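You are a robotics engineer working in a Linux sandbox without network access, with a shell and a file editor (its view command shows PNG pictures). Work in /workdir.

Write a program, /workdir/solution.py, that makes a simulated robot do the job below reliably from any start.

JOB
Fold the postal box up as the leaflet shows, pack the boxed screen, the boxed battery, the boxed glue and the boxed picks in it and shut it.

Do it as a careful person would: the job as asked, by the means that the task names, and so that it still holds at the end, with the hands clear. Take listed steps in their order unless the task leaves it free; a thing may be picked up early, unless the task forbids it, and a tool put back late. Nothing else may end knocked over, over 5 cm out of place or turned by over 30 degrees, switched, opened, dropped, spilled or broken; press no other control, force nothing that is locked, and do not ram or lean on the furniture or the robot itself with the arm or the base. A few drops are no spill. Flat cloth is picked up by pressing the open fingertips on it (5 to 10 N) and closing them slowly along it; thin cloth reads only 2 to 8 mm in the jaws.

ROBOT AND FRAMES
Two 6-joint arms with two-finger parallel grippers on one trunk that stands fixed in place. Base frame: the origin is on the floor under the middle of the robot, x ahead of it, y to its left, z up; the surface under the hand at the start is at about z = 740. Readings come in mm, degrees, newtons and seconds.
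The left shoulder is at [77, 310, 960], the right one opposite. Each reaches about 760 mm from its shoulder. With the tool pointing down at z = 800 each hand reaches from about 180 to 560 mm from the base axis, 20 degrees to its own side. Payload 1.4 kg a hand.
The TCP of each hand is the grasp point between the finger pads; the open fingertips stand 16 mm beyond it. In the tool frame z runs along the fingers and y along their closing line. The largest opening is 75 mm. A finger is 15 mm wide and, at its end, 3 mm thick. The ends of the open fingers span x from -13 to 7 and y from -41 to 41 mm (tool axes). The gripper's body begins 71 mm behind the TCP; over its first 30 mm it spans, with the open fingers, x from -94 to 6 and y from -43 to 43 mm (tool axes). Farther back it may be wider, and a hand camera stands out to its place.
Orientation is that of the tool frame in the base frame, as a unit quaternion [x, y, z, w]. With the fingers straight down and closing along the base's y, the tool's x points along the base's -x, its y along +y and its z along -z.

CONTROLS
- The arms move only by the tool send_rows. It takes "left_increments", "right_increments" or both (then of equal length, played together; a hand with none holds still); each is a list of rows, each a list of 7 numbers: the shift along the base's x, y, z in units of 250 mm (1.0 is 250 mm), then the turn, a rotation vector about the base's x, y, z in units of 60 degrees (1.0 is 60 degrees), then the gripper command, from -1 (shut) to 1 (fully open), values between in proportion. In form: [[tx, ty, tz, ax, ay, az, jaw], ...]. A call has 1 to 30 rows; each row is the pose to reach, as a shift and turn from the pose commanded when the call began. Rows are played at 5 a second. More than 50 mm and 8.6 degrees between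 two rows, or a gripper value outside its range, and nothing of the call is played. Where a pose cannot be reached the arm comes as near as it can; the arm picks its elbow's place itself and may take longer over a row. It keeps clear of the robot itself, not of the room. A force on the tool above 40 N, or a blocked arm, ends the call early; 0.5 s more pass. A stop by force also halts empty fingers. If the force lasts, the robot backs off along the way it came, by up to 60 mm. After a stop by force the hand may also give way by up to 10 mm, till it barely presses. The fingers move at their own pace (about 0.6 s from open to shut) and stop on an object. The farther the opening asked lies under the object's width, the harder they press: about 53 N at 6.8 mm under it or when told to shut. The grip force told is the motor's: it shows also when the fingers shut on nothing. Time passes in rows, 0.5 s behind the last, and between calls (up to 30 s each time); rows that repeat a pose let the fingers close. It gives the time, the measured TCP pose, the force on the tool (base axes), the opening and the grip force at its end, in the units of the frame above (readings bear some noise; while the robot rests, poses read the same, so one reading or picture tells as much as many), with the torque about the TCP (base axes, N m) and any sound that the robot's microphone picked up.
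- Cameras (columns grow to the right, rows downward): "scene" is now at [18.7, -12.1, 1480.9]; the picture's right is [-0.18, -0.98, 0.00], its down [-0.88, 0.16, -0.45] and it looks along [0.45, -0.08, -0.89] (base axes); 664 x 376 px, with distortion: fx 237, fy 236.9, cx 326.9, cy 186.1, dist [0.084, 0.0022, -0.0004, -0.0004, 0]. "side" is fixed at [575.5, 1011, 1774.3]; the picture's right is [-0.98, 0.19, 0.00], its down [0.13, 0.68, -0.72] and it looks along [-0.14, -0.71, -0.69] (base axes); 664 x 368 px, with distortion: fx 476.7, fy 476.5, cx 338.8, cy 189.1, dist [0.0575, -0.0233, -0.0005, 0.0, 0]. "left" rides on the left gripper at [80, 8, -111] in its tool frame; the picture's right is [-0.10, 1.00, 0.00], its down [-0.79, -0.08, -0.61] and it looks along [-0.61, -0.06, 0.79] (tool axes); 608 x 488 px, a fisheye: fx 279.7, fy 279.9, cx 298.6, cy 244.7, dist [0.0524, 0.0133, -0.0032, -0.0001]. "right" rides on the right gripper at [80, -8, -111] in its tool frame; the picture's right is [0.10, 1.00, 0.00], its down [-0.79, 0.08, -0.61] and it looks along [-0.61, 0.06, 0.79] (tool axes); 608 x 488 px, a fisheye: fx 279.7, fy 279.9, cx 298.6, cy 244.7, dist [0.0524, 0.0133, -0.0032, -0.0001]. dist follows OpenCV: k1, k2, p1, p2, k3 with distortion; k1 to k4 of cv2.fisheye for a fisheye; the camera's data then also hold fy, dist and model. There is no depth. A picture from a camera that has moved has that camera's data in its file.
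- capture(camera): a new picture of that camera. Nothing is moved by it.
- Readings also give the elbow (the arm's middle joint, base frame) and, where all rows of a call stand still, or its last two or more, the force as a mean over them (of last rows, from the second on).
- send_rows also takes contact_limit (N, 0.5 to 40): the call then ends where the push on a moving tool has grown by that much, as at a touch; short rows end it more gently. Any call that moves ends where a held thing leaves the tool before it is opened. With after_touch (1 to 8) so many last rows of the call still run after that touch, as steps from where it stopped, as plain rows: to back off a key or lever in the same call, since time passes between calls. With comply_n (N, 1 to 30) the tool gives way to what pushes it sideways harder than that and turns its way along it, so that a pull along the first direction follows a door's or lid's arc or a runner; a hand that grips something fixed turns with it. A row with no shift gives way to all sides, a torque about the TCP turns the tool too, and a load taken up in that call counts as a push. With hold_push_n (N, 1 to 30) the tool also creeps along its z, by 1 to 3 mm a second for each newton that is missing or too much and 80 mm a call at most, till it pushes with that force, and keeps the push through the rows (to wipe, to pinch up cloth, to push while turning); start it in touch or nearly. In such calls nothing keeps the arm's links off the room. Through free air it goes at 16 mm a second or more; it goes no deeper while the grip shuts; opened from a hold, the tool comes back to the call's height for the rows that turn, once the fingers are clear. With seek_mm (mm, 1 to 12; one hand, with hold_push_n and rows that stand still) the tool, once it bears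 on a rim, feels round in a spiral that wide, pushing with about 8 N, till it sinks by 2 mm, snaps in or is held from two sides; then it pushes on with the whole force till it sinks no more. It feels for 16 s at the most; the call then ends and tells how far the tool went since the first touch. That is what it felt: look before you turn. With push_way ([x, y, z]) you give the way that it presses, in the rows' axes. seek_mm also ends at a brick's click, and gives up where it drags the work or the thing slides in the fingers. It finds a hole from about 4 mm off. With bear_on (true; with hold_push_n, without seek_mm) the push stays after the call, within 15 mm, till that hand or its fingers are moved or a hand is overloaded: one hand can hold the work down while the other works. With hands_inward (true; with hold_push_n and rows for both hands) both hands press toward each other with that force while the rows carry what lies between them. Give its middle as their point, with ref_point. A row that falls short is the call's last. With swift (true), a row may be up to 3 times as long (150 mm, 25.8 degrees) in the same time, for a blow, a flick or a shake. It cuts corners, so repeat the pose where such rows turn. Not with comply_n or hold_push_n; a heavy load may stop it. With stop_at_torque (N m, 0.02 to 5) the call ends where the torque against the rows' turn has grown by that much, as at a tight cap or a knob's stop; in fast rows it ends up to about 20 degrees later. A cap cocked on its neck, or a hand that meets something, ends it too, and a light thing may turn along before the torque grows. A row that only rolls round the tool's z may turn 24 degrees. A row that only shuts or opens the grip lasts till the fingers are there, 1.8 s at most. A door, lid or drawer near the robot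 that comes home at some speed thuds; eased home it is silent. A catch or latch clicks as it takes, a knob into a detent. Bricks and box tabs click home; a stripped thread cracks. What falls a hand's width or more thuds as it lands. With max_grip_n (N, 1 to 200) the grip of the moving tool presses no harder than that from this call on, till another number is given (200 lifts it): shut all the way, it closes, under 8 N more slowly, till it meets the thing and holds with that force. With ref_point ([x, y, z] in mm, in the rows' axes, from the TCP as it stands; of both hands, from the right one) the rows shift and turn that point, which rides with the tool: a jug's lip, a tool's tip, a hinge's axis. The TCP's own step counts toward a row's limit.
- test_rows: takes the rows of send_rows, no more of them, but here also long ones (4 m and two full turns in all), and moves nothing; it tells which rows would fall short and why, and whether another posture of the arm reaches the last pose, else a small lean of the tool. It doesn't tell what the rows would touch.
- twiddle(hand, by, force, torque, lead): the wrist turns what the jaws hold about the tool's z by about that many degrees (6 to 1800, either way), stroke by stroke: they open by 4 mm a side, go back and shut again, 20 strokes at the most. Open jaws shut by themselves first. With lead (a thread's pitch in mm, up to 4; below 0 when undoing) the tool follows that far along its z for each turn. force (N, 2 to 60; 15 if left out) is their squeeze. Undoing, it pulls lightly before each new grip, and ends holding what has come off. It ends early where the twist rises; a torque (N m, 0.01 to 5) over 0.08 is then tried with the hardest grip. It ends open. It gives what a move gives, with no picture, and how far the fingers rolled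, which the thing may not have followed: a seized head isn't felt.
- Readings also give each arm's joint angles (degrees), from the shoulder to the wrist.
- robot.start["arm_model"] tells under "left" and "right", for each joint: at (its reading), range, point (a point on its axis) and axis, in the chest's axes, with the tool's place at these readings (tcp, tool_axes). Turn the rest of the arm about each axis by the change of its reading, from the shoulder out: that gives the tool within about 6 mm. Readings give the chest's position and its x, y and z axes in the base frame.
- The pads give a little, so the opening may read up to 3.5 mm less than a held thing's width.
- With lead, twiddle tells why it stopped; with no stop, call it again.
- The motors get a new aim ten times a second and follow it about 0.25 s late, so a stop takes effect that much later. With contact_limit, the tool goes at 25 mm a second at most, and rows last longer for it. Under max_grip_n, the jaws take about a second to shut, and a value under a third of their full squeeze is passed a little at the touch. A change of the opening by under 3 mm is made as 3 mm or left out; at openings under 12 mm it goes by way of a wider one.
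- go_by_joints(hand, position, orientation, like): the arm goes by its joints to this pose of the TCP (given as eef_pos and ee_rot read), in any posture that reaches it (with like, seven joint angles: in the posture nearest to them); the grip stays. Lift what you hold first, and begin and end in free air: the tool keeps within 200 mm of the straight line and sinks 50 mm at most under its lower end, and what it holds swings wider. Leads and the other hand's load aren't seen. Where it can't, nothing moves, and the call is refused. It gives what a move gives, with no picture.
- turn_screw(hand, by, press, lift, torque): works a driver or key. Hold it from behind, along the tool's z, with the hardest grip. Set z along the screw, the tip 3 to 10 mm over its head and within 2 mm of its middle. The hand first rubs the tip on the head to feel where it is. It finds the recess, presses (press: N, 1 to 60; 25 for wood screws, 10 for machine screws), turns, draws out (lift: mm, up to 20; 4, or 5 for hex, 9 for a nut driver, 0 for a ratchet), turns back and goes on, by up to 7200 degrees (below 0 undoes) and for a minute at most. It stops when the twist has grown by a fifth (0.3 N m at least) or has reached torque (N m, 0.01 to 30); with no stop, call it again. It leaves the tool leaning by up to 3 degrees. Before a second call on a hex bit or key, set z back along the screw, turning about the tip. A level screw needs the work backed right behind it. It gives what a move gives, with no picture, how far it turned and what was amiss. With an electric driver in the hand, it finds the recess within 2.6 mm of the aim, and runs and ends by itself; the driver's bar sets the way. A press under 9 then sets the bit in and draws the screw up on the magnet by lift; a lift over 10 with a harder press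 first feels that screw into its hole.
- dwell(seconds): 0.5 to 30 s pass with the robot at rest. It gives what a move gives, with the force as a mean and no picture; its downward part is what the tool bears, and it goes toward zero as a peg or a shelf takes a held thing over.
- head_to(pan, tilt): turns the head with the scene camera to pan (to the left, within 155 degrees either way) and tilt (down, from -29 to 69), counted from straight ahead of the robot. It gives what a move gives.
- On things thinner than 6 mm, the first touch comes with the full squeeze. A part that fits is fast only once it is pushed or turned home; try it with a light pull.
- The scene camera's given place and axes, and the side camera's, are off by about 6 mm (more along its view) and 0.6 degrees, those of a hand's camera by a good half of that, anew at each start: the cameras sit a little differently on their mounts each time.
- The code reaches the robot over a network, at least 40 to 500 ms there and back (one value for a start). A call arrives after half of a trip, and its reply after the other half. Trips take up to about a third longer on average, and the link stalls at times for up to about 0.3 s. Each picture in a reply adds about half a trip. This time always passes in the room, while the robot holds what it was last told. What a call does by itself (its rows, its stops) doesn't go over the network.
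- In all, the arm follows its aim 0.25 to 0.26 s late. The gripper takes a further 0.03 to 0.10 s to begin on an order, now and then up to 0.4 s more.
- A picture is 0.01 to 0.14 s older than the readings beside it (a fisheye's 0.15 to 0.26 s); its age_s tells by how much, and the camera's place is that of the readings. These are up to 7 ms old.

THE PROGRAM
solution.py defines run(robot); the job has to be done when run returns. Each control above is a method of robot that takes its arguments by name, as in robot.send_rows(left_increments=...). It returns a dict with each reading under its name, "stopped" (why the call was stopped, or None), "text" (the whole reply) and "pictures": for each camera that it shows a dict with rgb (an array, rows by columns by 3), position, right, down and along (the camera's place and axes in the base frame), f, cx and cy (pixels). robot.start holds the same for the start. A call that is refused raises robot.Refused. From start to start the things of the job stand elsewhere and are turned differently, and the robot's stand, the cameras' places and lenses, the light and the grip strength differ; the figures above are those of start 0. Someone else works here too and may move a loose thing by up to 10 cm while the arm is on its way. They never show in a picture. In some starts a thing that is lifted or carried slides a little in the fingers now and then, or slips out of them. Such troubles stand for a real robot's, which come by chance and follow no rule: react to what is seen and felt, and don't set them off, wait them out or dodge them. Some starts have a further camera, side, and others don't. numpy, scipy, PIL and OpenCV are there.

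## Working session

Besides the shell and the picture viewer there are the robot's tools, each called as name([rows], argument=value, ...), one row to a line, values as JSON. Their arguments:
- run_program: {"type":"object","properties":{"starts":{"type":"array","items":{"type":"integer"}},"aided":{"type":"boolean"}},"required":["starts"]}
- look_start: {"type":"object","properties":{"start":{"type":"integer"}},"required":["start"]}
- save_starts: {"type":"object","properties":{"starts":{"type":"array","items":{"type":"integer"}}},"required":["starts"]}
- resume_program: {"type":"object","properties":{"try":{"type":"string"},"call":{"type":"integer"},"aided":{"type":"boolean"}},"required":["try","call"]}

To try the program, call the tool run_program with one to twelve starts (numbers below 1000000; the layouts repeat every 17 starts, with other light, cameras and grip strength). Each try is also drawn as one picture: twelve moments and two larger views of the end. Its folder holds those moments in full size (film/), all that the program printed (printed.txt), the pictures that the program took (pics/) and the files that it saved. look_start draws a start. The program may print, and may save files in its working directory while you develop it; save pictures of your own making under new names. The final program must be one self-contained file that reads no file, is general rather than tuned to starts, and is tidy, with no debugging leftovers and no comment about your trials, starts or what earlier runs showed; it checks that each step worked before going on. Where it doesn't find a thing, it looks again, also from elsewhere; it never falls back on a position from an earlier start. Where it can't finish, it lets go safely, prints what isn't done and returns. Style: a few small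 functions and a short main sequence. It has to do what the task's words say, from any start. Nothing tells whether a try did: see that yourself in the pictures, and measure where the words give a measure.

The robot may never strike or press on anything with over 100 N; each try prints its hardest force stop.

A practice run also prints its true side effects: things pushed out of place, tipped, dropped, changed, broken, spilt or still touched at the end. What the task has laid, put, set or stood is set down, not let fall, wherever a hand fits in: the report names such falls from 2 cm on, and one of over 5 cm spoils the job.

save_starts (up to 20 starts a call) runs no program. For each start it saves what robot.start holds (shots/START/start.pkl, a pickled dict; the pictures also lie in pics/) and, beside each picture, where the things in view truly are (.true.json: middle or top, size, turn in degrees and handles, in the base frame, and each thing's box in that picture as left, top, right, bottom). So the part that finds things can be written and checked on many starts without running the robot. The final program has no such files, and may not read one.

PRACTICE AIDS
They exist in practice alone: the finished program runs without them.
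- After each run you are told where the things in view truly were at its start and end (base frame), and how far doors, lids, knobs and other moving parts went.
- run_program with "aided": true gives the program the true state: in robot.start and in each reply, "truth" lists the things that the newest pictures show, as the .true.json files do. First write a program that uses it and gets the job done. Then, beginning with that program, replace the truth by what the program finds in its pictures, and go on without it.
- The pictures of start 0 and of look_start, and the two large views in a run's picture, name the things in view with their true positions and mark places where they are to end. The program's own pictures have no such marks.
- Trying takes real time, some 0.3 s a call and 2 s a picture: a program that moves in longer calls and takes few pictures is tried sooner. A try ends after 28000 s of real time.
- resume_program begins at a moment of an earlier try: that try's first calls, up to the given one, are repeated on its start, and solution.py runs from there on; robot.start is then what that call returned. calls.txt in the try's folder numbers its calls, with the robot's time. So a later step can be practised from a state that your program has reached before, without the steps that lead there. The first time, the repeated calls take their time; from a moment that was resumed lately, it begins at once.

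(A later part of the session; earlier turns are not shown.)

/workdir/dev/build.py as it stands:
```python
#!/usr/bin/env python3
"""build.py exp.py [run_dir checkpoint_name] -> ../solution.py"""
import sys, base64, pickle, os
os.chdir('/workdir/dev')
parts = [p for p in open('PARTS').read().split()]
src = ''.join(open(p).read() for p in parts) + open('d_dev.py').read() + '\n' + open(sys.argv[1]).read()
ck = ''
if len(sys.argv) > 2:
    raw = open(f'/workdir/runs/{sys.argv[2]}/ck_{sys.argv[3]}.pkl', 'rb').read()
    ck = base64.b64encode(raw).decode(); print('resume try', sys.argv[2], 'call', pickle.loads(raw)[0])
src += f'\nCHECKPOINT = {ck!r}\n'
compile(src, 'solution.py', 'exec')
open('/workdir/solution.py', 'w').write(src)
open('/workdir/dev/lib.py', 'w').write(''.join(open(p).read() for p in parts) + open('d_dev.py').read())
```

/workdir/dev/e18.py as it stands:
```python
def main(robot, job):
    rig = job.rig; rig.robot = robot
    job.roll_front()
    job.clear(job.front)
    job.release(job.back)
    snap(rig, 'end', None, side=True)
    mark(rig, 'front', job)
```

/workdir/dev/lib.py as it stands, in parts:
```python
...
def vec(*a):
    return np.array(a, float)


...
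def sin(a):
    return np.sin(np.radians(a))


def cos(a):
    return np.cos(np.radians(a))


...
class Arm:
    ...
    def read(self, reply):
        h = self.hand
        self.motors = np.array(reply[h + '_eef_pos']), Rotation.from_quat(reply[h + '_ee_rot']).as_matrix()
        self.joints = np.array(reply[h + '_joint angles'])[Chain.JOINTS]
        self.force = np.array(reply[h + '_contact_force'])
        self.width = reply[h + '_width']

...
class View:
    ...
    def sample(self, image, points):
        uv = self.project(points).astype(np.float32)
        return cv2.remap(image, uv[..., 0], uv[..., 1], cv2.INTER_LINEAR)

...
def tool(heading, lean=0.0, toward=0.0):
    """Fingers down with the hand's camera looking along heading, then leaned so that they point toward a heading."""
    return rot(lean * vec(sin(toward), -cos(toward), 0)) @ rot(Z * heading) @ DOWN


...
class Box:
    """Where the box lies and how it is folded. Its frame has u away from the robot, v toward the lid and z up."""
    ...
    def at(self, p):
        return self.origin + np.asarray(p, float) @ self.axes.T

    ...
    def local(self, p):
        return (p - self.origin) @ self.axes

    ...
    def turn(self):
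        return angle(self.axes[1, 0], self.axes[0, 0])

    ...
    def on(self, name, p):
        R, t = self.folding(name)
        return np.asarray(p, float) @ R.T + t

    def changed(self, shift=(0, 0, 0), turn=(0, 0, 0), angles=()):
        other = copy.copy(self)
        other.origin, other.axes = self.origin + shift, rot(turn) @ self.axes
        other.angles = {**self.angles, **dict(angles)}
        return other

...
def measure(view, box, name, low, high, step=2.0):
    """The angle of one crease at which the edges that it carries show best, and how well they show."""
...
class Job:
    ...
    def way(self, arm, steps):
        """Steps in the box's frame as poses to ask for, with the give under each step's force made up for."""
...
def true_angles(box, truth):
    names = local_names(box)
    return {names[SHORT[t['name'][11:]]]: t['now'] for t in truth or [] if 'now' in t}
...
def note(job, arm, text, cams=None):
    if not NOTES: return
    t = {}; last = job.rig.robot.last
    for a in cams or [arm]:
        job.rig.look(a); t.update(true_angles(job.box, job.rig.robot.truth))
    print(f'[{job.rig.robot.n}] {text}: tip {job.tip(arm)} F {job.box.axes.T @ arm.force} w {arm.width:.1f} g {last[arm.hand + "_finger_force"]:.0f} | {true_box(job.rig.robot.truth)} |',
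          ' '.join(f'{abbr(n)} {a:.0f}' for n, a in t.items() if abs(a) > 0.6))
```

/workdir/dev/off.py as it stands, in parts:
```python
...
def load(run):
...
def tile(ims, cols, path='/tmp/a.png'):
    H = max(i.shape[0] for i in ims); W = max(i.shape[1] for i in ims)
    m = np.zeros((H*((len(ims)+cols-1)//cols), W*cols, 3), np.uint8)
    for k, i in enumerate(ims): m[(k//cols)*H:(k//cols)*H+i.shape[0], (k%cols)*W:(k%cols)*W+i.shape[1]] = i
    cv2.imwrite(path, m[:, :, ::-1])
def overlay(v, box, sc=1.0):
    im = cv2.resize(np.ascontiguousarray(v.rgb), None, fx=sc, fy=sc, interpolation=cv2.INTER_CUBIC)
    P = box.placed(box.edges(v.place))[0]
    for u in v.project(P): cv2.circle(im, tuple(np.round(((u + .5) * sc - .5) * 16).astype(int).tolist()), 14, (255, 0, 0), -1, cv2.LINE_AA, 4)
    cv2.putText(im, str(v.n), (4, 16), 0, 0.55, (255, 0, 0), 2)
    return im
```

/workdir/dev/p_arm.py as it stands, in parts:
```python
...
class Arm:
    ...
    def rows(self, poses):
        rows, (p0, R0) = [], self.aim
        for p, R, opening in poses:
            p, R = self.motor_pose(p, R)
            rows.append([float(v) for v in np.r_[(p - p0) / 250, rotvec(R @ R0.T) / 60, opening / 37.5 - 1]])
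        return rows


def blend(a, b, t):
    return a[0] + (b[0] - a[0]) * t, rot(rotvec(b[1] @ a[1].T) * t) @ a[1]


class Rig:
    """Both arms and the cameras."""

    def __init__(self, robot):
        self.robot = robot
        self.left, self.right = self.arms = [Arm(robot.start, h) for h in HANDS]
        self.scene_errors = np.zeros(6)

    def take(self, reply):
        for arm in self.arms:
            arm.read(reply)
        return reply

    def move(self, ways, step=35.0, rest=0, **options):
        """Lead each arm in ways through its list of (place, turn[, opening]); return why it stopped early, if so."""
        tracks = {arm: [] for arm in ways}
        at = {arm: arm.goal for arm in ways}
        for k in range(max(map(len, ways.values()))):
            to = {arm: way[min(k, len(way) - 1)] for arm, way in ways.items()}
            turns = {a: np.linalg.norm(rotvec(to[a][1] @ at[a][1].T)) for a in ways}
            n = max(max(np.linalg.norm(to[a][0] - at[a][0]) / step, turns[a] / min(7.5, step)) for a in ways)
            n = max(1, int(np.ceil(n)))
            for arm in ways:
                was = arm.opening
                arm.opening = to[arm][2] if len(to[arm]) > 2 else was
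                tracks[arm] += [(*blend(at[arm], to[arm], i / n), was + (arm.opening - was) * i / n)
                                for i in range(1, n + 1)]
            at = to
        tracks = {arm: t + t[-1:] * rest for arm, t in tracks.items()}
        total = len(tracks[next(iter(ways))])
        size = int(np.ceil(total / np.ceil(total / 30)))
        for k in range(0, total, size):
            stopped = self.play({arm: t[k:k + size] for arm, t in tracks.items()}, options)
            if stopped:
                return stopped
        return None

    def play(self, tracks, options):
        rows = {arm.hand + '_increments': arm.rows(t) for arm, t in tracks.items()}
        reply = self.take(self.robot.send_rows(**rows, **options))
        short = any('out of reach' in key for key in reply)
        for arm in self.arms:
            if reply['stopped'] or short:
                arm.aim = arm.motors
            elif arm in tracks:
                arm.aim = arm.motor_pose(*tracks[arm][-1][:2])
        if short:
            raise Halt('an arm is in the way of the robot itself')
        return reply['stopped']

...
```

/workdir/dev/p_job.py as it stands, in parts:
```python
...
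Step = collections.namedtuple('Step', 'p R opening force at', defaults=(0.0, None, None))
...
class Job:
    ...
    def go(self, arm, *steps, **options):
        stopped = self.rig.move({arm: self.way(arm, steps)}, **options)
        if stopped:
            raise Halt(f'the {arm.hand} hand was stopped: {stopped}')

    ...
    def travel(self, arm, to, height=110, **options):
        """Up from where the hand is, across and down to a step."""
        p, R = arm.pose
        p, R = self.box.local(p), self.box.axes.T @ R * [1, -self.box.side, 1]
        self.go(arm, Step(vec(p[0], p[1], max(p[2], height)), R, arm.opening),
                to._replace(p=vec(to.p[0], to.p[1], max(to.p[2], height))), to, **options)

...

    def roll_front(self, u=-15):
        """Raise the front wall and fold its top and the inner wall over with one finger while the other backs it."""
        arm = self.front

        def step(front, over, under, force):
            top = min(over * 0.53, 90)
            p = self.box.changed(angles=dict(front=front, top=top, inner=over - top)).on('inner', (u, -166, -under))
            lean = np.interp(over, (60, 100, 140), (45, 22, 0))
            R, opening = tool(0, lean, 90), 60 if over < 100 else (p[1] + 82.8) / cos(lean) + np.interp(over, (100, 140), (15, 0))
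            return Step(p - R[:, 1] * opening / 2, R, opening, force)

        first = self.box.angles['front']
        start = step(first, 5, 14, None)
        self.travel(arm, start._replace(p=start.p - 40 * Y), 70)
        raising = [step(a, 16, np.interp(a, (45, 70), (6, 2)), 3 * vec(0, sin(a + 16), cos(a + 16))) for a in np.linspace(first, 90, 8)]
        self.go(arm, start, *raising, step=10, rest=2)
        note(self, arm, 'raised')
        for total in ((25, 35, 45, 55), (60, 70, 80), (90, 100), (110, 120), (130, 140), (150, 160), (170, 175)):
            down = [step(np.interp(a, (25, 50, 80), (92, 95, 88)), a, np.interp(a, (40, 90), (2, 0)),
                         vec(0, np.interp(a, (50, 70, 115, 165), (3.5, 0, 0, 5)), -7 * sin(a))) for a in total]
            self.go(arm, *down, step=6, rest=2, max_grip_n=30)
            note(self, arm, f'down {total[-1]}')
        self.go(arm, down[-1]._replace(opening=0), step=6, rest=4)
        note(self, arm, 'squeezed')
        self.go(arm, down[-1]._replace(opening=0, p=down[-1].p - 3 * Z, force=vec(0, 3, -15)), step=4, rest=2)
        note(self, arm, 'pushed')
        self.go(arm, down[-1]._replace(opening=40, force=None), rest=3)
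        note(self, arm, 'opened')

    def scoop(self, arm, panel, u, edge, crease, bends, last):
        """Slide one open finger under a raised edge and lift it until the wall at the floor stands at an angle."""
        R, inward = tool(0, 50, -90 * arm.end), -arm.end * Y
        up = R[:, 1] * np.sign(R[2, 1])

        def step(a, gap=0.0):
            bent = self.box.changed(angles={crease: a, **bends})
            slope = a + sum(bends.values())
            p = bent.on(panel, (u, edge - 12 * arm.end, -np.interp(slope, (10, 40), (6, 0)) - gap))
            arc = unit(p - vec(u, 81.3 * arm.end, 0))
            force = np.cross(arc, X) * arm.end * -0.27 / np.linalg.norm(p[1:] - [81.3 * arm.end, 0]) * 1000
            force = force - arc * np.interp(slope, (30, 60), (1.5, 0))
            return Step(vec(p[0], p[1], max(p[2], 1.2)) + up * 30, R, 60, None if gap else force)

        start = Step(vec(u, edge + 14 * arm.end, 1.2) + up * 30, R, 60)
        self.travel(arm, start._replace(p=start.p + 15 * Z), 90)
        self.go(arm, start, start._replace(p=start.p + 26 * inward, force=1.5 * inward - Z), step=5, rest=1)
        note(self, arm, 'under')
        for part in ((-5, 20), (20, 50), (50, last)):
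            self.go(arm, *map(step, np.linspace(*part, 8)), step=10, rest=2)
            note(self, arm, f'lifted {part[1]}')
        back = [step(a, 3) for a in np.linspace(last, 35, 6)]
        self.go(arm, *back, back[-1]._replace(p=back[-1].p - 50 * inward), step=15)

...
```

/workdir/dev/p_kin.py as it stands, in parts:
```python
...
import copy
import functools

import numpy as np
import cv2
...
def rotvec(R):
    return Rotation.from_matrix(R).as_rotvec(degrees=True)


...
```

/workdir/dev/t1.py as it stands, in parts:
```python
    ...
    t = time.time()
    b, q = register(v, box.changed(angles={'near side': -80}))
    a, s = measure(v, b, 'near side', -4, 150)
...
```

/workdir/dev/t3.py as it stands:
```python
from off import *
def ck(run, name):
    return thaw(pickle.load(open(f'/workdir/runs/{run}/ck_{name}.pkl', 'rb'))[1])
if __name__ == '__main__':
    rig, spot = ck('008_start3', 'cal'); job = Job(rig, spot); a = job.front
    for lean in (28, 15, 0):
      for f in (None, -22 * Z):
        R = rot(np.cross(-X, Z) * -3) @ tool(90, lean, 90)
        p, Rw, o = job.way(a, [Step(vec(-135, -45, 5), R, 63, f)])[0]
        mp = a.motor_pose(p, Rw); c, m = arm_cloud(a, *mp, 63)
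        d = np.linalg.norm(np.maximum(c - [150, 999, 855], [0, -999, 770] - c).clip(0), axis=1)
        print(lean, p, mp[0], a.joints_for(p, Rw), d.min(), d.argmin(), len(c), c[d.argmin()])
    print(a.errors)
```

```bash
cd /workdir/dev; ./lg
```

```text
031_start3
[40] look [386.3   8.  739.2] 2.9 q1.00 | 392,3,741 -178 t0 | 
[45] roll 19 w 50.2: tip [112.8 -43.5   2.9] F [ 3.6 -0.8 24.7] w 48.6 g 10 | 392,3,741 -178 t0 | FS 23
[50] roll 33 w 49.4: tip [114.8 -43.6   6. ] F [ 3.9  1.  22.1] w 43.7 g 10 | 396,4,742 -179 t0 | FS 43
[54] look [389.7   7.3 740.3] 2.1 q0.96 | 395,4,742 -179 t0 | FS 13
[61] pushed: tip [ 26.9 -33.8  22.7] F [ 3.6 -1.2 21.5] w 75.0 g 0 | 395,4,741 -179 t0 | FS 152 FFE -47 FBE -47
[66] look [389.1   7.6 740.2] 2.1 q0.97 | 395,4,742 -179 t0 | FS 86/86 FFE -34/-34 FBE -34
[71] roll 19 w 50.9: tip [-123.8  -42.2    8.4] F [ 1.3 -0.2 25.4] w 48.8 g 10 | 392,5,741 -178 t0 | NS 23
[76] roll 33 w 47.0: tip [-124.5  -42.4   11.8] F [ 0.3 -1.2 24.2] w 43.8 g 10 | 389,6,742 -178 t0 | NS 43
[80] look [384.   10.  740.2] 3.2 q0.94 | 389,6,742 -178 t0 | NS 12 FS 87/85 FFE -34/-34 FBE -34
[87] pushed: tip [-37.5 -30.1  22.8] F [-2.   0.4 18.3] w 75.0 g 0 | 390,6,741 -178 t0 | NS 145 NFE -22 NBE -22 FS 85 FBE -34
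[92] look [385.1   9.8 740.1] 3.1 q0.86 | 390,6,742 -178 t0 | NS 91/79 NFE -6/-8 NBE -21 FS 87/85 FFE -33/-34 FBE -33
[92] checkpoint sides
ear far front ear -32.97783103057606 -15 -15
[99] gripped: tip [ 116.  -123.6   24.6] F [0.2 0.  1.8] w 2.7 g 13 | 390,6,741 -178 t0 | FFE -15 NBE -8 NS 79 FS 88 FBE -34
[101] turned 90: tip [ 54.8 -78.5  25. ] F [-1.7 -0.9  0. ] w 2.7 g 13 | 390,6,741 -178 t0 | FFE 90 FS 90 NBE -8 NS 79 FBE -34
[103] turned 160: tip [ 84.8 -35.4  25.5] F [-1.2  0.1  0.4] w 2.7 g 13 | 390,6,741 -178 t0 | FFE 157 FS 89 NBE -8 NS 79 FBE -34
ear near front ear -5.90364565567962 10.09635434432038 11.09635434432038
   [105] TIGHT hands 122 platform 68 joints 4
   [106] TIGHT hands 142 platform 75 joints 4
   [107] TIGHT hands 142 platform 80 joints 4
[108] gripped: tip [ -94.5 -125.7   24.5] F [ 0.6 -0.8 -0.7] w 2.6 g 19 | 390,6,741 -178 t0 | NFE 9 NBE -8 NS 89 FBE -34 FS 86
   [109] TIGHT hands 117 platform 66 joints 4
[110] turned 90: tip [-53.4 -79.   25. ] F [-1.2 -1.3  0. ] w 2.6 g 18 | 390,6,742 -178 t0 | NFE 89 NS 89 NBE -8 FFE 87 FBE -34
[112] turned 160: tip [-84.4 -33.1  24.6] F [0.6 2.1 0.7] w 2.6 g 19 | 390,6,741 -178 t0 | NFE 159 NS 89 NBE -8 FBE -34 FS 86
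[118] look [385.5  10.7 739.7] 3.0 q0.82 | 390,7,742 -178 t0 | NS 91/79 NFE 87/87 NBE -20 FS 88/86 FFE 87/87 FBE -34
ear far back ear -34.036679173490306 -15 -15
[125] gripped: tip [116.3 122.6  24.2] F [ 1.5 -1.4  1.4] w 2.6 g 18 | 390,5,741 -178 t0 | FBE -15 NFE 87 FFE 87 NS 79 FS 88
[127] turned 90: tip [58.3 78.9 24.4] F [ 3.1 -0.7 -2.5] w 2.6 g 18 | 390,5,742 -178 t0 | FBE 89 NFE 87 FFE 87 FS 90 NS 79
[129] turned 160: tip [82.8 41.2 24.1] F [-2.8  3.  -2.2] w 3.7 g 18 | 389,5,742 -178 t0 | FBE 151 FS 89 NFE 87 FFE 87 NS 79
ear near back ear -20.25806834723972 1 3
   [131] TIGHT hands 123 platform 72 joints 3
   [132] TIGHT hands 122 platform 82 joints 3
   [133] TIGHT hands 122 platform 90 joints 3
[134] gripped: tip [-100.7  123.6   25.7] F [-1.8  0.3 -0.1] w 2.6 g 18 | 389,5,742 -178 t0 | NBE 1 NFE 87 FFE 87 NS 89
   [135] TIGHT hands 111 platform 84 joints 3
[136] turned 90: tip [-56.5  80.   25.9] F [-1.5  0.7 -1.4] w 2.6 g 18 | 389,4,742 -178 t0 | NBE 89 NFE 87 FFE 87 NS 90 FBE 84 FS 86
   [137] TIGHT hands 34 platform 85 joints 41
[138] turned 160: tip [-86.  38.  26.] F [-1.5  2.3 -1.7] w 2.6 g 18 | 389,4,742 -178 t0 | NBE 160 NS 90 NFE 87 FFE 87 FS 86 FBE 84
   [143] TIGHT hands 223 platform 226 joints 3
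[144] look [385.2   8.1 740.6] 2.9 q0.87 | 389,4,742 -178 t0 | NS 91/79 NFE 83/87 NBE 86/88 FS 87/86 FFE 88/87 FBE 83/84
   [145] TIGHT hands 229 platform 224 joints 4
[145] checkpoint ears
[150] roll 30 w 53.0: tip [   1.3 -152.3   13. ] F [ 1.1 -2.1 25.8] w 48.5 g 14 | 389,8,742 -178 t0 | inner 19 top 16 NFE 87 FFE 87 NS 79 FS 86
[155] roll 36 w 50.7: tip [   2.9 -155.2   14.4] F [ 0.4 -2.2 27. ] w 47.5 g 10 | 388,12,741 -178 t0 | inner 31 top 16 FFE 86 NFE 87 FS 86 NS 79
[159] look [383.5  16.1 740. ] 3.3 q0.77 | 388,12,742 -178 t0 | top 13/3 NS 90/79 NFE 86/87 NBE 84 FS 87/86 FFE 87/86 FBE 84
[165] under: tip [ -20.6 -152.5   24.2] F [-0.5 -0.8  0.7] w 60.0 g 0 | 388,12,741 -178 t0 | inner 11 top 3 NBE 88 NS 79 NFE 87 FBE 84 FFE 86 FS 86
[167] lifted 20: tip [ -21.  -137.3   66.8] F [ 0.  -0.5 -3.2] w 60.2 g 1 | 388,12,741 -178 t0 | inner 18 top 10 NBE 88 NS 79 front 18 NFE 87 FBE 84 FFE 86 FS 86
[169] lifted 50: tip [ -21.3 -107.9  100.2] F [-0.3 -1.9 -2.9] w 60.2 g 2 | 388,12,741 -178 t0 | inner 20 top 11 NBE 88 NS 79 front 46 NFE 87 FBE 84 FS 86 FFE 86
[171] lifted 88: tip [-21.5 -51.4 115.6] F [-0.8 -2.7  0.9] w 60.2 g 0 | 388,12,741 -178 t0 | inner 20 NBE 88 top 11 NS 79 front 83 NFE 88 FBE 84 FS 86 FFE 89
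[172] checkpoint held
[175] raised: tip [-17.  -94.5  66.4] F [ 1.6 -1.1  0.5] w 59.8 g 0 | 388,12,741 -178 t0 | inner 16 top 9 front 86 NBE 88 NFE 89 NS 79 FFE 89 FBE 84 FS 86
[177] down 55: tip [-17.9 -71.9  51.1] F [ 0.3 -2.3  4.8] w 60.2 g 0 | 388,12,741 -178 t0 | top 24 inner 32 front 91 NFE 94 NBE 88 NS 79 FFE 103 FBE 84 FS 85
[179] down 80: tip [-17.6 -71.9  46.7] F [1.2 0.5 5.5] w 60.5 g 2 | 388,12,741 -178 t0 | top 32 inner 38 front 91 NFE 96 NBE 88 NS 79 FFE 102 FBE 84 FS 85
[181] down 100: tip [-17.8 -70.2  41.2] F [-1.7 -1.1  5.8] w 52.8 g 1 | 388,12,741 -178 t0 | top 37 inner 56 front 91 NFE 95 NBE 88 NS 81 FFE 95 FBE 84 FS 85
[183] down 120: tip [-17.6 -67.   36.8] F [-1.5 -1.4  5.7] w 41.4 g 1 | 388,12,741 -178 t0 | top 38 inner 75 front 91 NFE 94 NBE 88 NS 83 FFE 96 FBE 84 FS 85
[185] down 140: tip [-17.7 -66.5  32.2] F [ 0.2 -4.   8.6] w 28.3 g 6 | 388,12,741 -178 t0 | top 34 inner 100 front 91 NFE 92 NBE 88 NS 84 FFE 92 FBE 84 FS 85
[187] down 160: tip [-17.7 -69.3  30.5] F [ 0.8 -4.9 14.2] w 21.6 g 15 | 388,12,741 -178 t0 | top 34 inner 112 front 91 NFE 91 NBE 88 NS 86 FFE 91 FBE 84 FS 86
[189] down 175: tip [-17.5 -72.6  27.5] F [ 1.1 -4.6 13.6] w 14.7 g 19 | 388,12,741 -178 t0 | top 42 inner 122 front 90 NFE 90 NBE 88 NS 87 FFE 90 FBE 84 FS 87
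[191] squeezed: tip [-17.4 -74.9  25.6] F [-0.8 -6.9  6.5] w 9.1 g 26 | 388,12,741 -178 t0 | top 55 inner 122 front 91 NFE 90 NBE 88 NS 88 FFE 90 FBE 84 FS 88
[193] pushed: tip [-20.  -77.8  21.2] F [ 2.5 -4.4 28.1] w 8.3 g 26 | 388,12,741 -178 t0 | top 60 inner 120 front 90 NFE 90 NBE 88 NS 88 FFE 90 FBE 84 FS 88
[195] opened: tip [-16.6 -73.8  21.4] F [-1.1  0.5  0.7] w 40.5 g 1 | 388,12,741 -178 t0 | inner 100 front 87 top 44 NFE 89 NBE 88 NS 88 FFE 89 FBE 84 FS 88
[200] end: box [388.0, 13.0, 742.0] -178 t0 EBl=84 EFl=87 F=52 I=71 T=31
[200] checkpoint front
```

```bash
cd /workdir/dev; cat > /tmp/q.py <<'EOF'
import sys; sys.path.insert(0, '/workdir/dev')
from t3 import *
rig, V = load('031_start3')
job = ck('031_start3', 'sides')
v = V[0]
box = Box(vec(386.3, 8, -177.1))
u, w = np.arange(-110, 110, 0.2), np.arange(-110, -40, 0.2)
P = np.stack(np.broadcast_arrays(u[None], w[:, None], 3.0), -1)
im = v.sample(v.rgb, box.at(P))
for vv in (-81.3, -74.3, -70, -60): 
    r = int((vv + 110) / 0.2); im[r, :40] = (255, 0, 0); im[r, -40:] = (255, 0, 0)
ims = [im] + [cv2.resize(np.ascontiguousarray(x.rgb), None, fx=0.9, fy=0.9) for x in V if x.n in (191, 195)]
tile([ims[0], np.hstack(ims[1:])], 1)
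EOF
python3 /tmp/q.py
```

```text
(no output)
```

View /tmp/a.png

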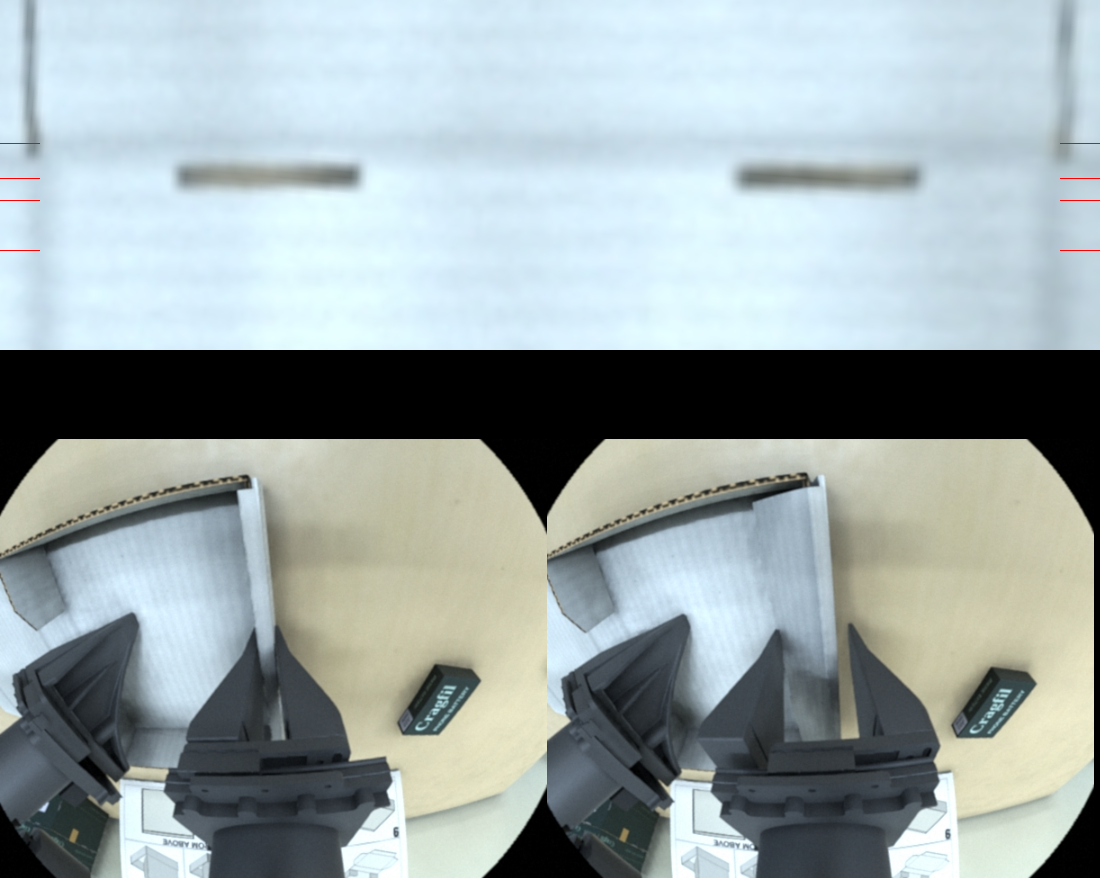

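```bash
cd /workdir/dev; cat > /tmp/q.py <<'EOF'
import sys; sys.path.insert(0, '/workdir/dev')
from t3 import *
rig, V = load('031_start3')
job = ck('031_start3', 'sides')
v = [x for x in V if x.n == 92][0]
box = job.box
print(true_angles(box, v.truth), box.local(v.place))
b2 = box.changed(angles={'near side': 79, 'near front ear': -8, 'near back ear': -8})
tile([overlay(v, box, 1.3)[80:], overlay(v, b2, 1.3)[80:]], 2)
for a in range(70, 100, 3): print(a, measure(v, b2, 'near side', a, a)[1], measure(v, box, 'near side', a, a)[1])
EOF
python3 /tmp/q.py
```

```text
{'flap': 0.0, 'lid': -0.0, 'far wing': 0.0, 'front': -0.0, 'near front ear': -7.7, 'near side': 78.6, 'top': -0.0, 'near wing': 0.0, 'far side': 85.4, 'far front ear': -34.1} [-90.1 -69.  321.7]
70 0.10395871 0.03791068
73 0.15266679 0.14157856
76 0.74496764 0.57273257
79 0.7220029 0.4825899
82 0.10486555 0.09940813
85 0.054878373 0.079587325
88 0.38246918 0.44126585
91 0.5973536 0.6267537
94 0.0795854 0.10905841
97 0.005336772 0.100832865
```

View /tmp/a.png

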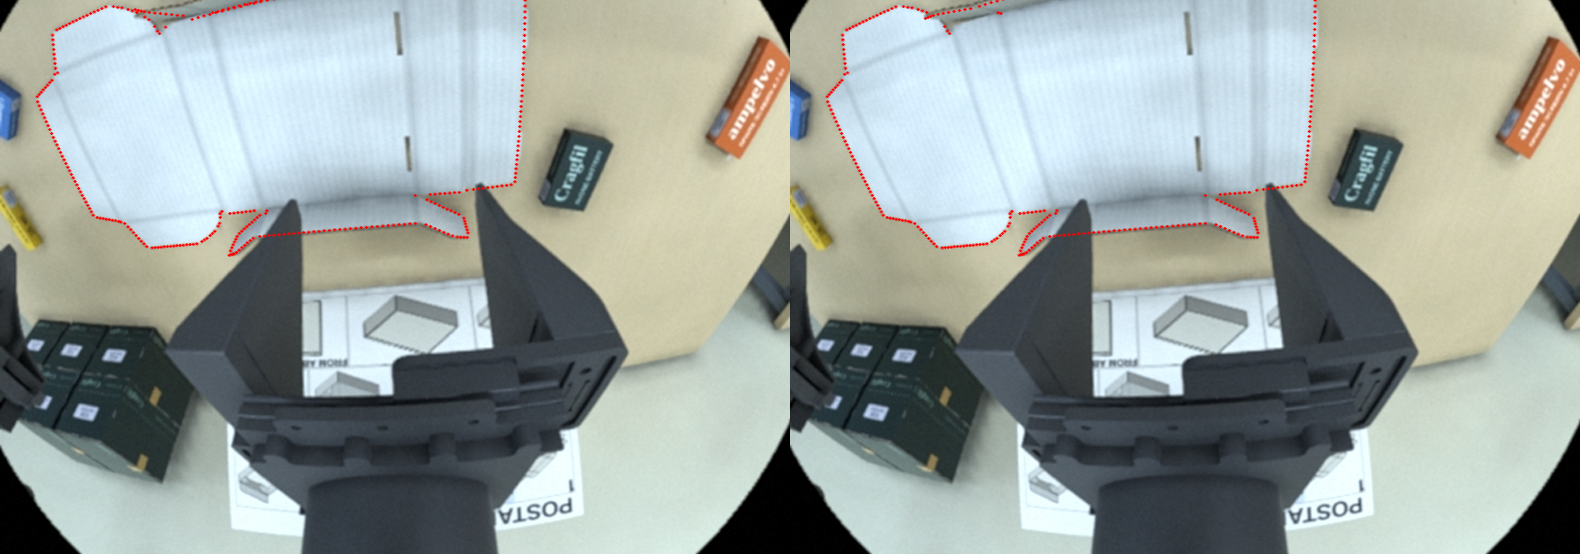

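```bash
cd /workdir/dev; python3 - <<'EOF'
s = open('p_job.py').read()
a = s.index("    def roll_front(self"); b = s.index("    def scoop(self")
s = s[:a] + '''    def roll_front(self, u=-15):
        """Raise the front wall and fold its top and the inner wall over with one finger while the other backs it."""
        arm = self.front

        def step(front, over, under, force, squeeze=0):
            top = np.interp(over, (15, 60, 100, 130), (5, 35, 68, 84))
            reach = np.interp(over, (130, 175), (15, 28))
            p = self.box.changed(angles=dict(front=front, top=top, inner=over - top)).on('inner', (u, -136 - reach, -under))
            lean = np.interp(over, (100, 130, 165), (45, 30, 0))
            R, opening = tool(0, lean, 90), (p[1] + 82.8) / cos(lean) + np.interp(over, (60, 130, 150), (30, 3, 0))
            return Step(p - R[:, 1] * opening / 2, R, opening - squeeze, force)

        first = self.box.angles['front']
        start = step(first, 5, 14, None)._replace(opening=30)
        self.travel(arm, start._replace(p=start.p - 40 * Y), 70)
        raising = [step(a, 16, np.interp(a, (45, 70), (6, 2)), 4 * vec(0, sin(a + 16), cos(a + 16))) for a in np.linspace(first, 90, 8)]
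        self.go(arm, start, *raising, step=10, rest=2)
        note(self, arm, 'raised')
        for total in ((25, 35, 45, 55), (60, 70, 80), (90, 100), (110, 120), (125, 130), (135, 140), (150, 160), (170, 178)):
            down = [step(90, a, np.interp(a, (40, 90), (2, 0)),
                         vec(0, np.interp(a, (25, 50, 80, 130, 165), (7, 5, 1, 2, 5)), -np.interp(a, (25, 60, 100, 130, 160), (5, 10, 16, 19, 14)))) for a in total]
            self.go(arm, *down, step=6, rest=2, max_grip_n=20)
            note(self, arm, f'down {total[-1]}')
        self.go(arm, down[-1]._replace(opening=0), step=6, rest=4)
        note(self, arm, 'squeezed')
        self.go(arm, down[-1]._replace(opening=0, p=down[-1].p - 3 * Z, force=vec(0, 3, -18)), step=4, rest=2)
        note(self, arm, 'pushed')
        self.go(arm, down[-1]._replace(opening=40, force=None), rest=3)
        note(self, arm, 'opened')

''' + s[b:]
open('p_job.py', 'w').write(s)
EOF
python3 build.py e18.py 031_start3 held
```

```text
resume try 031_start3 call 172
```

resume_program(try="031_start3", call=172, aided=true)

```text
start 3: the program ran to its end; ended at 486 s after 2 calls; force stops 0; side effects: kit box is still touched; picture: runs/032_start3/film.png
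truly, at the start (base frame, mm): postal box middle [392.0, 3.0, 741.0], turned -178.0 degrees; boxed screen middle [368.0, 476.0, 749.0], turned -108.0 degrees; postal box inside top [392.0, 1.0, 743.0], turned -178.0 degrees; boxed battery middle [463.0, 255.0, 749.0], turned -101.0 degrees; boxed glue middle [468.0, -470.0, 750.0], turned 94.0 degrees; boxed picks middle [319.0, -384.0, 748.0], turned 47.0 degrees; postal box right back ear middle [270.0, -106.0, 741.0], turned to 0.0 degrees (shut 90.0, open 0.0); postal box right lid wing middle [283.0, -210.0, 741.0], turned to 0.0 degrees (shut 90.0, open 0.0); postal box back wall middle [395.0, -103.0, 741.0], turned to -0.0 degrees (shut 90.0, open 0.0); postal box lid middle [399.0, -203.0, 741.0], turned to 0.0 degrees (shut 90.0, open 0.0); postal box right side middle [266.0, -1.0, 741.0], turned to 0.0 degrees (shut 90.0, open 0.0); postal box lid flap middle [402.0, -299.0, 741.0], turned to 0.0 degrees (shut 90.0, open 0.0); postal box left lid wing middle [514.0, -202.0, 741.0], turned to 0.0 degrees (shut 90.0, open 0.0); postal box left back ear middle [521.0, -98.0, 741.0], turned to 0.0 degrees (shut 90.0, open 0.0); postal box right front ear middle [262.0, 106.0, 741.0], turned to -0.0 degrees (shut 90.0, open 0.0); postal box left side middle [517.0, 7.0, 741.0], turned to 0.0 degrees (shut 90.0, open 0.0)
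truly, at the end (base frame, mm): postal box middle [388.0, 12.0, 741.0], turned -178.0 degrees; boxed screen middle [368.0, 476.0, 749.0], turned -108.0 degrees; postal box inside top [388.0, 10.0, 743.0], turned -178.0 degrees; boxed battery middle [463.0, 255.0, 749.0], turned -101.0 degrees; boxed glue middle [468.0, -470.0, 750.0], turned 94.0 degrees; boxed picks middle [319.0, -384.0, 748.0], turned 47.0 degrees; postal box inner wall middle [383.0, 145.0, 800.0], turned to 13.4 degrees (shut 90.0, open 0.0); postal box wall top middle [383.0, 131.0, 777.0], turned to 5.7 degrees (shut 90.0, open 0.0); postal box right back ear middle [312.0, -70.0, 770.0], turned to 87.7 degrees (shut 90.0, open 0.0); postal box back wall middle [393.0, -94.0, 742.0], turned to 0.0 degrees (shut 90.0, open 0.0); postal box right side middle [282.0, 8.0, 765.0], turned to 79.0 degrees (shut 90.0, open 0.0); postal box front wall middle [384.0, 112.0, 758.0], turned to 42.6 degrees (shut 90.0, open 0.0); postal box left back ear middle [468.0, -66.0, 767.0], turned to 83.5 degrees (shut 90.0, open 0.0); postal box right front ear middle [308.0, 89.0, 771.0], turned to 87.2 degrees (shut 90.0, open 0.0); postal box left side middle [491.0, 16.0, 766.0], turned to 85.9 degrees (shut 90.0, open 0.0); postal box left front ear middle [459.0, 95.0, 768.0], turned to 86.8 degrees (shut 90.0, open 0.0)
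truly, parts that move: postal box right back ear turns from 90 (shut) to 0 (open) degrees: 0 at the start, -21.8 to 159.7 on the way, 87.7 at the end; postal box right lid wing turns from 90 (shut) to 0 (open) degrees: 0 at the start, 0 to 0 on the way, 0 at the end; postal box back wall turns from 90 (shut) to 0 (open) degrees: -0 at the start, -0.2 to 0.1 on the way, 0 at the end; postal box lid turns from 90 (shut) to 0 (open) degrees: 0 at the start, -0.1 to 0 on the way, -0 at the end; postal box right side turns from 90 (shut) to 0 (open) degrees: 0 at the start, 0 to 144.6 on the way, 79 at the end; postal box lid flap turns from 90 (shut) to 0 (open) degrees: 0 at the start, 0 to 0 on the way, 0 at the end; postal box left lid wing turns from 90 (shut) to 0 (open) degrees: 0 at the start, 0 to 0 on the way, 0 at the end; postal box left back ear turns from 90 (shut) to 0 (open) degrees: 0 at the start, -46.6 to 150.9 on the way, 83.5 at the end
```

```bash
cd /workdir/dev; ./lg
```

```text
032_start3
  File "solution.py", line 1040, in main
    job.roll_front()
  File "solution.py", line 845, in roll_front
    self.go(arm, start, *raising, step=10, rest=2)
  File "solution.py", line 702, in go
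    stopped = self.rig.move({arm: self.way(arm, steps)}, **options)
  File "solution.py", line 234, in move
    stopped = self.play({arm: t[k:k + size] for arm, t in tracks.items()}, options)
  File "solution.py", line 1009, in play
    return _play(self, tracks, options)
  File "solution.py", line 241, in play
    reply = self.take(self.robot.send_rows(**rows, **options))
                      ~~~~~~~~~~~~~~~~~~~~^^^^^^^^^^^^^^^^^^^
  File "solution.py", line 902, in call
    rep = getattr(self.r, name)(**kw); self.n += 1
           ~~~~~~~~~~~~^^
Refused: -1.0749058108469596 is not a number from -1 to 1
```

```bash
cd /workdir/dev; python3 - <<'EOF'
s = open('p_job.py').read()
s = s.replace("R, opening = tool(0, lean, 90), (p[1] + 82.8) / cos(lean) + np.interp(over, (60, 130, 150), (30, 3, 0))",
 "R, opening = tool(0, lean, 90), 45 if over < 70 else (p[1] + 82.8) / cos(lean) + np.interp(over, (70, 130, 150), (14, 3, 0))")
s = s.replace("start = step(first, 5, 14, None)._replace(opening=30)", "start = step(first, 5, 14, None)")
open('p_job.py', 'w').write(s)
s = open('p_arm.py').read()
s = s.replace("opening / 37.5 - 1]])", "np.clip(opening / 37.5 - 1, -1, 1)]])")
open('p_arm.py', 'w').write(s)
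EOF
python3 build.py e18.py 031_start3 held
```

```text
resume try 031_start3 call 172
```

resume_program(try="031_start3", call=172, aided=true)

```text
start 3: the program ran to its end; ended at 507 s after 14 calls; force stops 0; side effects: kit box is still touched; kit box front is still touched; kit box inner is still touched; picture: runs/033_start3/film.png
truly, at the start (base frame, mm): postal box middle [392.0, 3.0, 741.0], turned -178.0 degrees; boxed screen middle [368.0, 476.0, 749.0], turned -108.0 degrees; postal box inside top [392.0, 1.0, 743.0], turned -178.0 degrees; boxed battery middle [463.0, 255.0, 749.0], turned -101.0 degrees; boxed glue middle [468.0, -470.0, 750.0], turned 94.0 degrees; boxed picks middle [319.0, -384.0, 748.0], turned 47.0 degrees; postal box right back ear middle [270.0, -106.0, 741.0], turned to 0.0 degrees (shut 90.0, open 0.0); postal box right lid wing middle [283.0, -210.0, 741.0], turned to 0.0 degrees (shut 90.0, open 0.0); postal box back wall middle [395.0, -103.0, 741.0], turned to -0.0 degrees (shut 90.0, open 0.0); postal box lid middle [399.0, -203.0, 741.0], turned to 0.0 degrees (shut 90.0, open 0.0); postal box right side middle [266.0, -1.0, 741.0], turned to 0.0 degrees (shut 90.0, open 0.0); postal box lid flap middle [402.0, -299.0, 741.0], turned to 0.0 degrees (shut 90.0, open 0.0); postal box left lid wing middle [514.0, -202.0, 741.0], turned to 0.0 degrees (shut 90.0, open 0.0); postal box left back ear middle [521.0, -98.0, 741.0], turned to 0.0 degrees (shut 90.0, open 0.0); postal box right front ear middle [262.0, 106.0, 741.0], turned to -0.0 degrees (shut 90.0, open 0.0); postal box left side middle [517.0, 7.0, 741.0], turned to 0.0 degrees (shut 90.0, open 0.0)
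truly, at the end (base frame, mm): postal box middle [388.0, 12.0, 741.0], turned -178.0 degrees; boxed screen middle [368.0, 476.0, 749.0], turned -108.0 degrees; postal box inside top [388.0, 11.0, 743.0], turned -178.0 degrees; boxed battery middle [463.0, 255.0, 749.0], turned -101.0 degrees; boxed glue middle [468.0, -470.0, 750.0], turned 94.0 degrees; boxed picks middle [319.0, -384.0, 748.0], turned 47.0 degrees; postal box wall top middle [385.0, 92.0, 789.0], turned to 96.8 degrees (shut 90.0, open 0.0); postal box front wall middle [385.0, 95.0, 766.0], turned to 88.1 degrees (shut 90.0, open 0.0); postal box inner wall middle [386.0, 73.0, 771.0], turned to 42.6 degrees (shut 90.0, open 0.0); postal box right front ear middle [313.0, 88.0, 766.0], turned to 89.5 degrees (shut 90.0, open 0.0); postal box right back ear middle [317.0, -70.0, 765.0], turned to 87.7 degrees (shut 90.0, open 0.0); postal box right side middle [287.0, 8.0, 766.0], turned to 90.0 degrees (shut 90.0, open 0.0); postal box back wall middle [392.0, -93.0, 741.0], turned to 0.0 degrees (shut 90.0, open 0.0); postal box left back ear middle [466.0, -66.0, 765.0], turned to 83.5 degrees (shut 90.0, open 0.0); postal box left side middle [489.0, 16.0, 766.0], turned to 90.1 degrees (shut 90.0, open 0.0); postal box lid middle [397.0, -194.0, 742.0], turned to -0.0 degrees (shut 90.0, open 0.0)
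truly, parts that move: postal box right back ear turns from 90 (shut) to 0 (open) degrees: 0 at the start, 0 to 87.7 on the way, 87.7 at the end; postal box right lid wing turns from 90 (shut) to 0 (open) degrees: 0 at the start, 0 to 0 on the way, 0 at the end; postal box back wall turns from 90 (shut) to 0 (open) degrees: -0 at the start, -0 to -0 on the way, 0 at the end; postal box lid turns from 90 (shut) to 0 (open) degrees: 0 at the start, 0 to 0 on the way, -0 at the end; postal box right side turns from 90 (shut) to 0 (open) degrees: 0 at the start, 0 to 90.1 on the way, 90 at the end; postal box lid flap turns from 90 (shut) to 0 (open) degrees: 0 at the start, 0 to 0 on the way, 0 at the end; postal box left lid wing turns from 90 (shut) to 0 (open) degrees: 0 at the start, 0 to 0 on the way, 0 at the end; postal box left back ear turns from 90 (shut) to 0 (open) degrees: 0 at the start, 0 to 83.5 on the way, 83.5 at the end
```

```bash
cd /workdir/dev; ./lg
```

```text
033_start3
[175] raised: tip [-17.4 -92.1  58.9] F [-0.7 -1.1  1.3] w 45.0 g 0 | 388,12,741 -178 t0 | top 7 inner 14 front 89 NBE 88 NFE 89 NS 79 FFE 89 FBE 84 FS 86
[177] down 55: tip [-18.  -81.4  50.1] F [ 1.1 -3.   7.5] w 45.3 g 2 | 388,12,741 -178 t0 | top 19 inner 28 front 91 NFE 94 NBE 88 NS 79 FFE 102 FBE 84 FS 85
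[179] down 80: tip [-18.4 -75.9  42.2] F [ 1.  -0.4 11.4] w 42.9 g 4 | 388,12,741 -178 t0 | top 37 front 91 inner 33 NFE 97 NBE 88 NS 80 FFE 104 FBE 84 FS 85
[181] down 100: tip [-17.9 -75.4  31.3] F [1.5 1.6 9. ] w 40.6 g 4 | 388,12,741 -178 t0 | top 72 front 88 inner 34 NFE 93 NBE 88 NS 87 FFE 92 FBE 84 FS 86
[183] down 120: tip [-18.1 -77.   25.5] F [1.1 1.  7.7] w 32.3 g 2 | 388,12,741 -178 t0 | top 97 front 88 inner 35 NFE 90 NBE 88 NS 90 FFE 90 FBE 84 FS 90
[185] down 130: tip [-18.5 -75.6  25.6] F [0.  2.8 6.6] w 27.8 g 2 | 388,12,741 -178 t0 | top 97 front 88 inner 39 NFE 90 NBE 88 NS 90 FFE 90 FBE 84 FS 90
   [186] stopped: stopped in row 5 (left hand): the held thing left the tool; the commanded pose is now the measured one
   [186] stopped in row 5 (left hand) the held thing left the tool; the commanded pose is now the measured one
  File "solution.py", line 1040, in main
    job.roll_front()
  File "solution.py", line 850, in roll_front
    self.go(arm, *down, step=6, rest=2, max_grip_n=20)
  File "solution.py", line 704, in go
    raise Halt(f'the {arm.hand} hand was stopped: {stopped}')
<run_path>.Halt: the left hand was stopped: stopped in row 5 (left hand): the held thing left the tool; the commanded pose is now the measured one
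```

```bash
cd /workdir/dev; python3 - <<'EOF'
s = open('p_arm.py').read()
a = s.index("    def move(self, ways"); b = s.index("    def play(self")
s = s[:a] + '''    def move(self, ways, step=35.0, rest=0, carrying=False, **options):
        """Lead each arm in ways through its list of (place, turn[, opening]); return why it stopped early, if so."""
        while True:
            goals = {arm: [arm.goal] for arm in self.arms}
            tracks = {arm: t + t[-1:] * rest for arm, t in spaced(ways, step).items()}
            total = len(tracks[next(iter(ways))])
            size = int(np.ceil(total / np.ceil(total / 30)))
            for k in range(0, total, size):
                stopped = self.play({arm: t[k:k + size] for arm, t in tracks.items()}, options)
                if stopped:
                    break
            if not stopped or carrying or 'left the tool' not in stopped:
                return stopped
            row = min(k + int(re.search(r'\\d+', stopped)[0]), total - 1)
            ways, rest = goals | {arm: t[row:] for arm, t in tracks.items()}, 0

''' + s[b:]
s = s.replace('''class Rig:
''', '''def spaced(ways, step):
    """The arms' ways in even steps that keep pace with each other."""
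    tracks = {arm: [] for arm in ways}
    at = {arm: (*arm.goal, arm.opening) for arm in ways}
    for k in range(max(map(len, ways.values()))):
        to = {arm: (*way[min(k, len(way) - 1)], at[arm][2]) for arm, way in ways.items()}
        turns = {a: np.linalg.norm(rotvec(to[a][1] @ at[a][1].T)) for a in ways}
        n = max(max(np.linalg.norm(to[a][0] - at[a][0]) / step, turns[a] / min(7.5, step)) for a in ways)
        for t in np.linspace(0, 1, max(1, int(np.ceil(n))) + 1)[1:]:
            for arm in ways:
                tracks[arm].append((*blend(at[arm], to[arm], t), at[arm][2] + (to[arm][2] - at[arm][2]) * t))
        at = to
    return tracks


class Rig:
''')
s = s.replace('''        for arm in self.arms:
            if reply['stopped'] or short:
''', '''        for arm in self.arms:
            if arm in tracks:
                arm.opening = tracks[arm][-1][2]
            if reply['stopped'] or short:
''')
open('p_arm.py', 'w').write(s)
s = open('p_kin.py').read()
s = s.replace("import functools\n", "import functools\nimport re\n")
open('p_kin.py', 'w').write(s)
EOF
python3 build.py e18.py 031_start3 held
```

```text
resume try 031_start3 call 172
```

resume_program(try="031_start3", call=172, aided=true)

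```text
start 3: the program ran to its end; ended at 533 s after 30 calls; force stops 0; side effects: none; picture: runs/034_start3/film.png
truly, at the start (base frame, mm): postal box middle [392.0, 3.0, 741.0], turned -178.0 degrees; boxed screen middle [368.0, 476.0, 749.0], turned -108.0 degrees; postal box inside top [392.0, 1.0, 743.0], turned -178.0 degrees; boxed battery middle [463.0, 255.0, 749.0], turned -101.0 degrees; boxed glue middle [468.0, -470.0, 750.0], turned 94.0 degrees; boxed picks middle [319.0, -384.0, 748.0], turned 47.0 degrees; postal box right back ear middle [270.0, -106.0, 741.0], turned to 0.0 degrees (shut 90.0, open 0.0); postal box right lid wing middle [283.0, -210.0, 741.0], turned to 0.0 degrees (shut 90.0, open 0.0); postal box back wall middle [395.0, -103.0, 741.0], turned to -0.0 degrees (shut 90.0, open 0.0); postal box lid middle [399.0, -203.0, 741.0], turned to 0.0 degrees (shut 90.0, open 0.0); postal box right side middle [266.0, -1.0, 741.0], turned to 0.0 degrees (shut 90.0, open 0.0); postal box lid flap middle [402.0, -299.0, 741.0], turned to 0.0 degrees (shut 90.0, open 0.0); postal box left lid wing middle [514.0, -202.0, 741.0], turned to 0.0 degrees (shut 90.0, open 0.0); postal box left back ear middle [521.0, -98.0, 741.0], turned to 0.0 degrees (shut 90.0, open 0.0); postal box right front ear middle [262.0, 106.0, 741.0], turned to -0.0 degrees (shut 90.0, open 0.0); postal box left side middle [517.0, 7.0, 741.0], turned to 0.0 degrees (shut 90.0, open 0.0)
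truly, at the end (base frame, mm): postal box middle [388.0, 13.0, 742.0], turned -178.0 degrees; boxed screen middle [368.0, 476.0, 749.0], turned -108.0 degrees; postal box inside top [388.0, 11.0, 743.0], turned -178.0 degrees; boxed battery middle [463.0, 255.0, 749.0], turned -101.0 degrees; boxed glue middle [468.0, -470.0, 750.0], turned 94.0 degrees; boxed picks middle [319.0, -384.0, 748.0], turned 47.0 degrees; postal box lid flap middle [401.0, -289.0, 742.0], turned to 0.0 degrees (shut 90.0, open 0.0); postal box lid middle [397.0, -193.0, 741.0], turned to 0.0 degrees (shut 90.0, open 0.0); postal box left lid wing middle [512.0, -191.0, 742.0], turned to 0.0 degrees (shut 90.0, open 0.0); postal box wall top middle [384.0, 123.0, 783.0], turned to 56.8 degrees (shut 90.0, open 0.0); postal box inner wall middle [384.0, 103.0, 800.0], turned to 35.4 degrees (shut 90.0, open 0.0); postal box right lid wing middle [281.0, -201.0, 742.0], turned to 0.0 degrees (shut 90.0, open 0.0); postal box front wall middle [384.0, 109.0, 761.0], turned to 52.1 degrees (shut 90.0, open 0.0); postal box back wall middle [393.0, -93.0, 741.0], turned to -0.0 degrees (shut 90.0, open 0.0); postal box left front ear middle [459.0, 96.0, 767.0], turned to 86.8 degrees (shut 90.0, open 0.0); postal box left back ear middle [468.0, -65.0, 767.0], turned to 83.5 degrees (shut 90.0, open 0.0)
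truly, parts that move: postal box right back ear turns from 90 (shut) to 0 (open) degrees: 0 at the start, 0 to 87.7 on the way, 87.7 at the end; postal box right lid wing turns from 90 (shut) to 0 (open) degrees: 0 at the start, 0 to 0 on the way, 0 at the end; postal box back wall turns from 90 (shut) to 0 (open) degrees: -0 at the start, -0 to -0 on the way, -0 at the end; postal box lid turns from 90 (shut) to 0 (open) degrees: 0 at the start, 0 to 0 on the way, 0 at the end; postal box right side turns from 90 (shut) to 0 (open) degrees: 0 at the start, 0 to 90 on the way, 79.1 at the end; postal box lid flap turns from 90 (shut) to 0 (open) degrees: 0 at the start, 0 to 0 on the way, 0 at the end; postal box left lid wing turns from 90 (shut) to 0 (open) degrees: 0 at the start, 0 to 0 on the way, 0 at the end; postal box left back ear turns from 90 (shut) to 0 (open) degrees: 0 at the start, 0 to 83.5 on the way, 83.5 at the end
```

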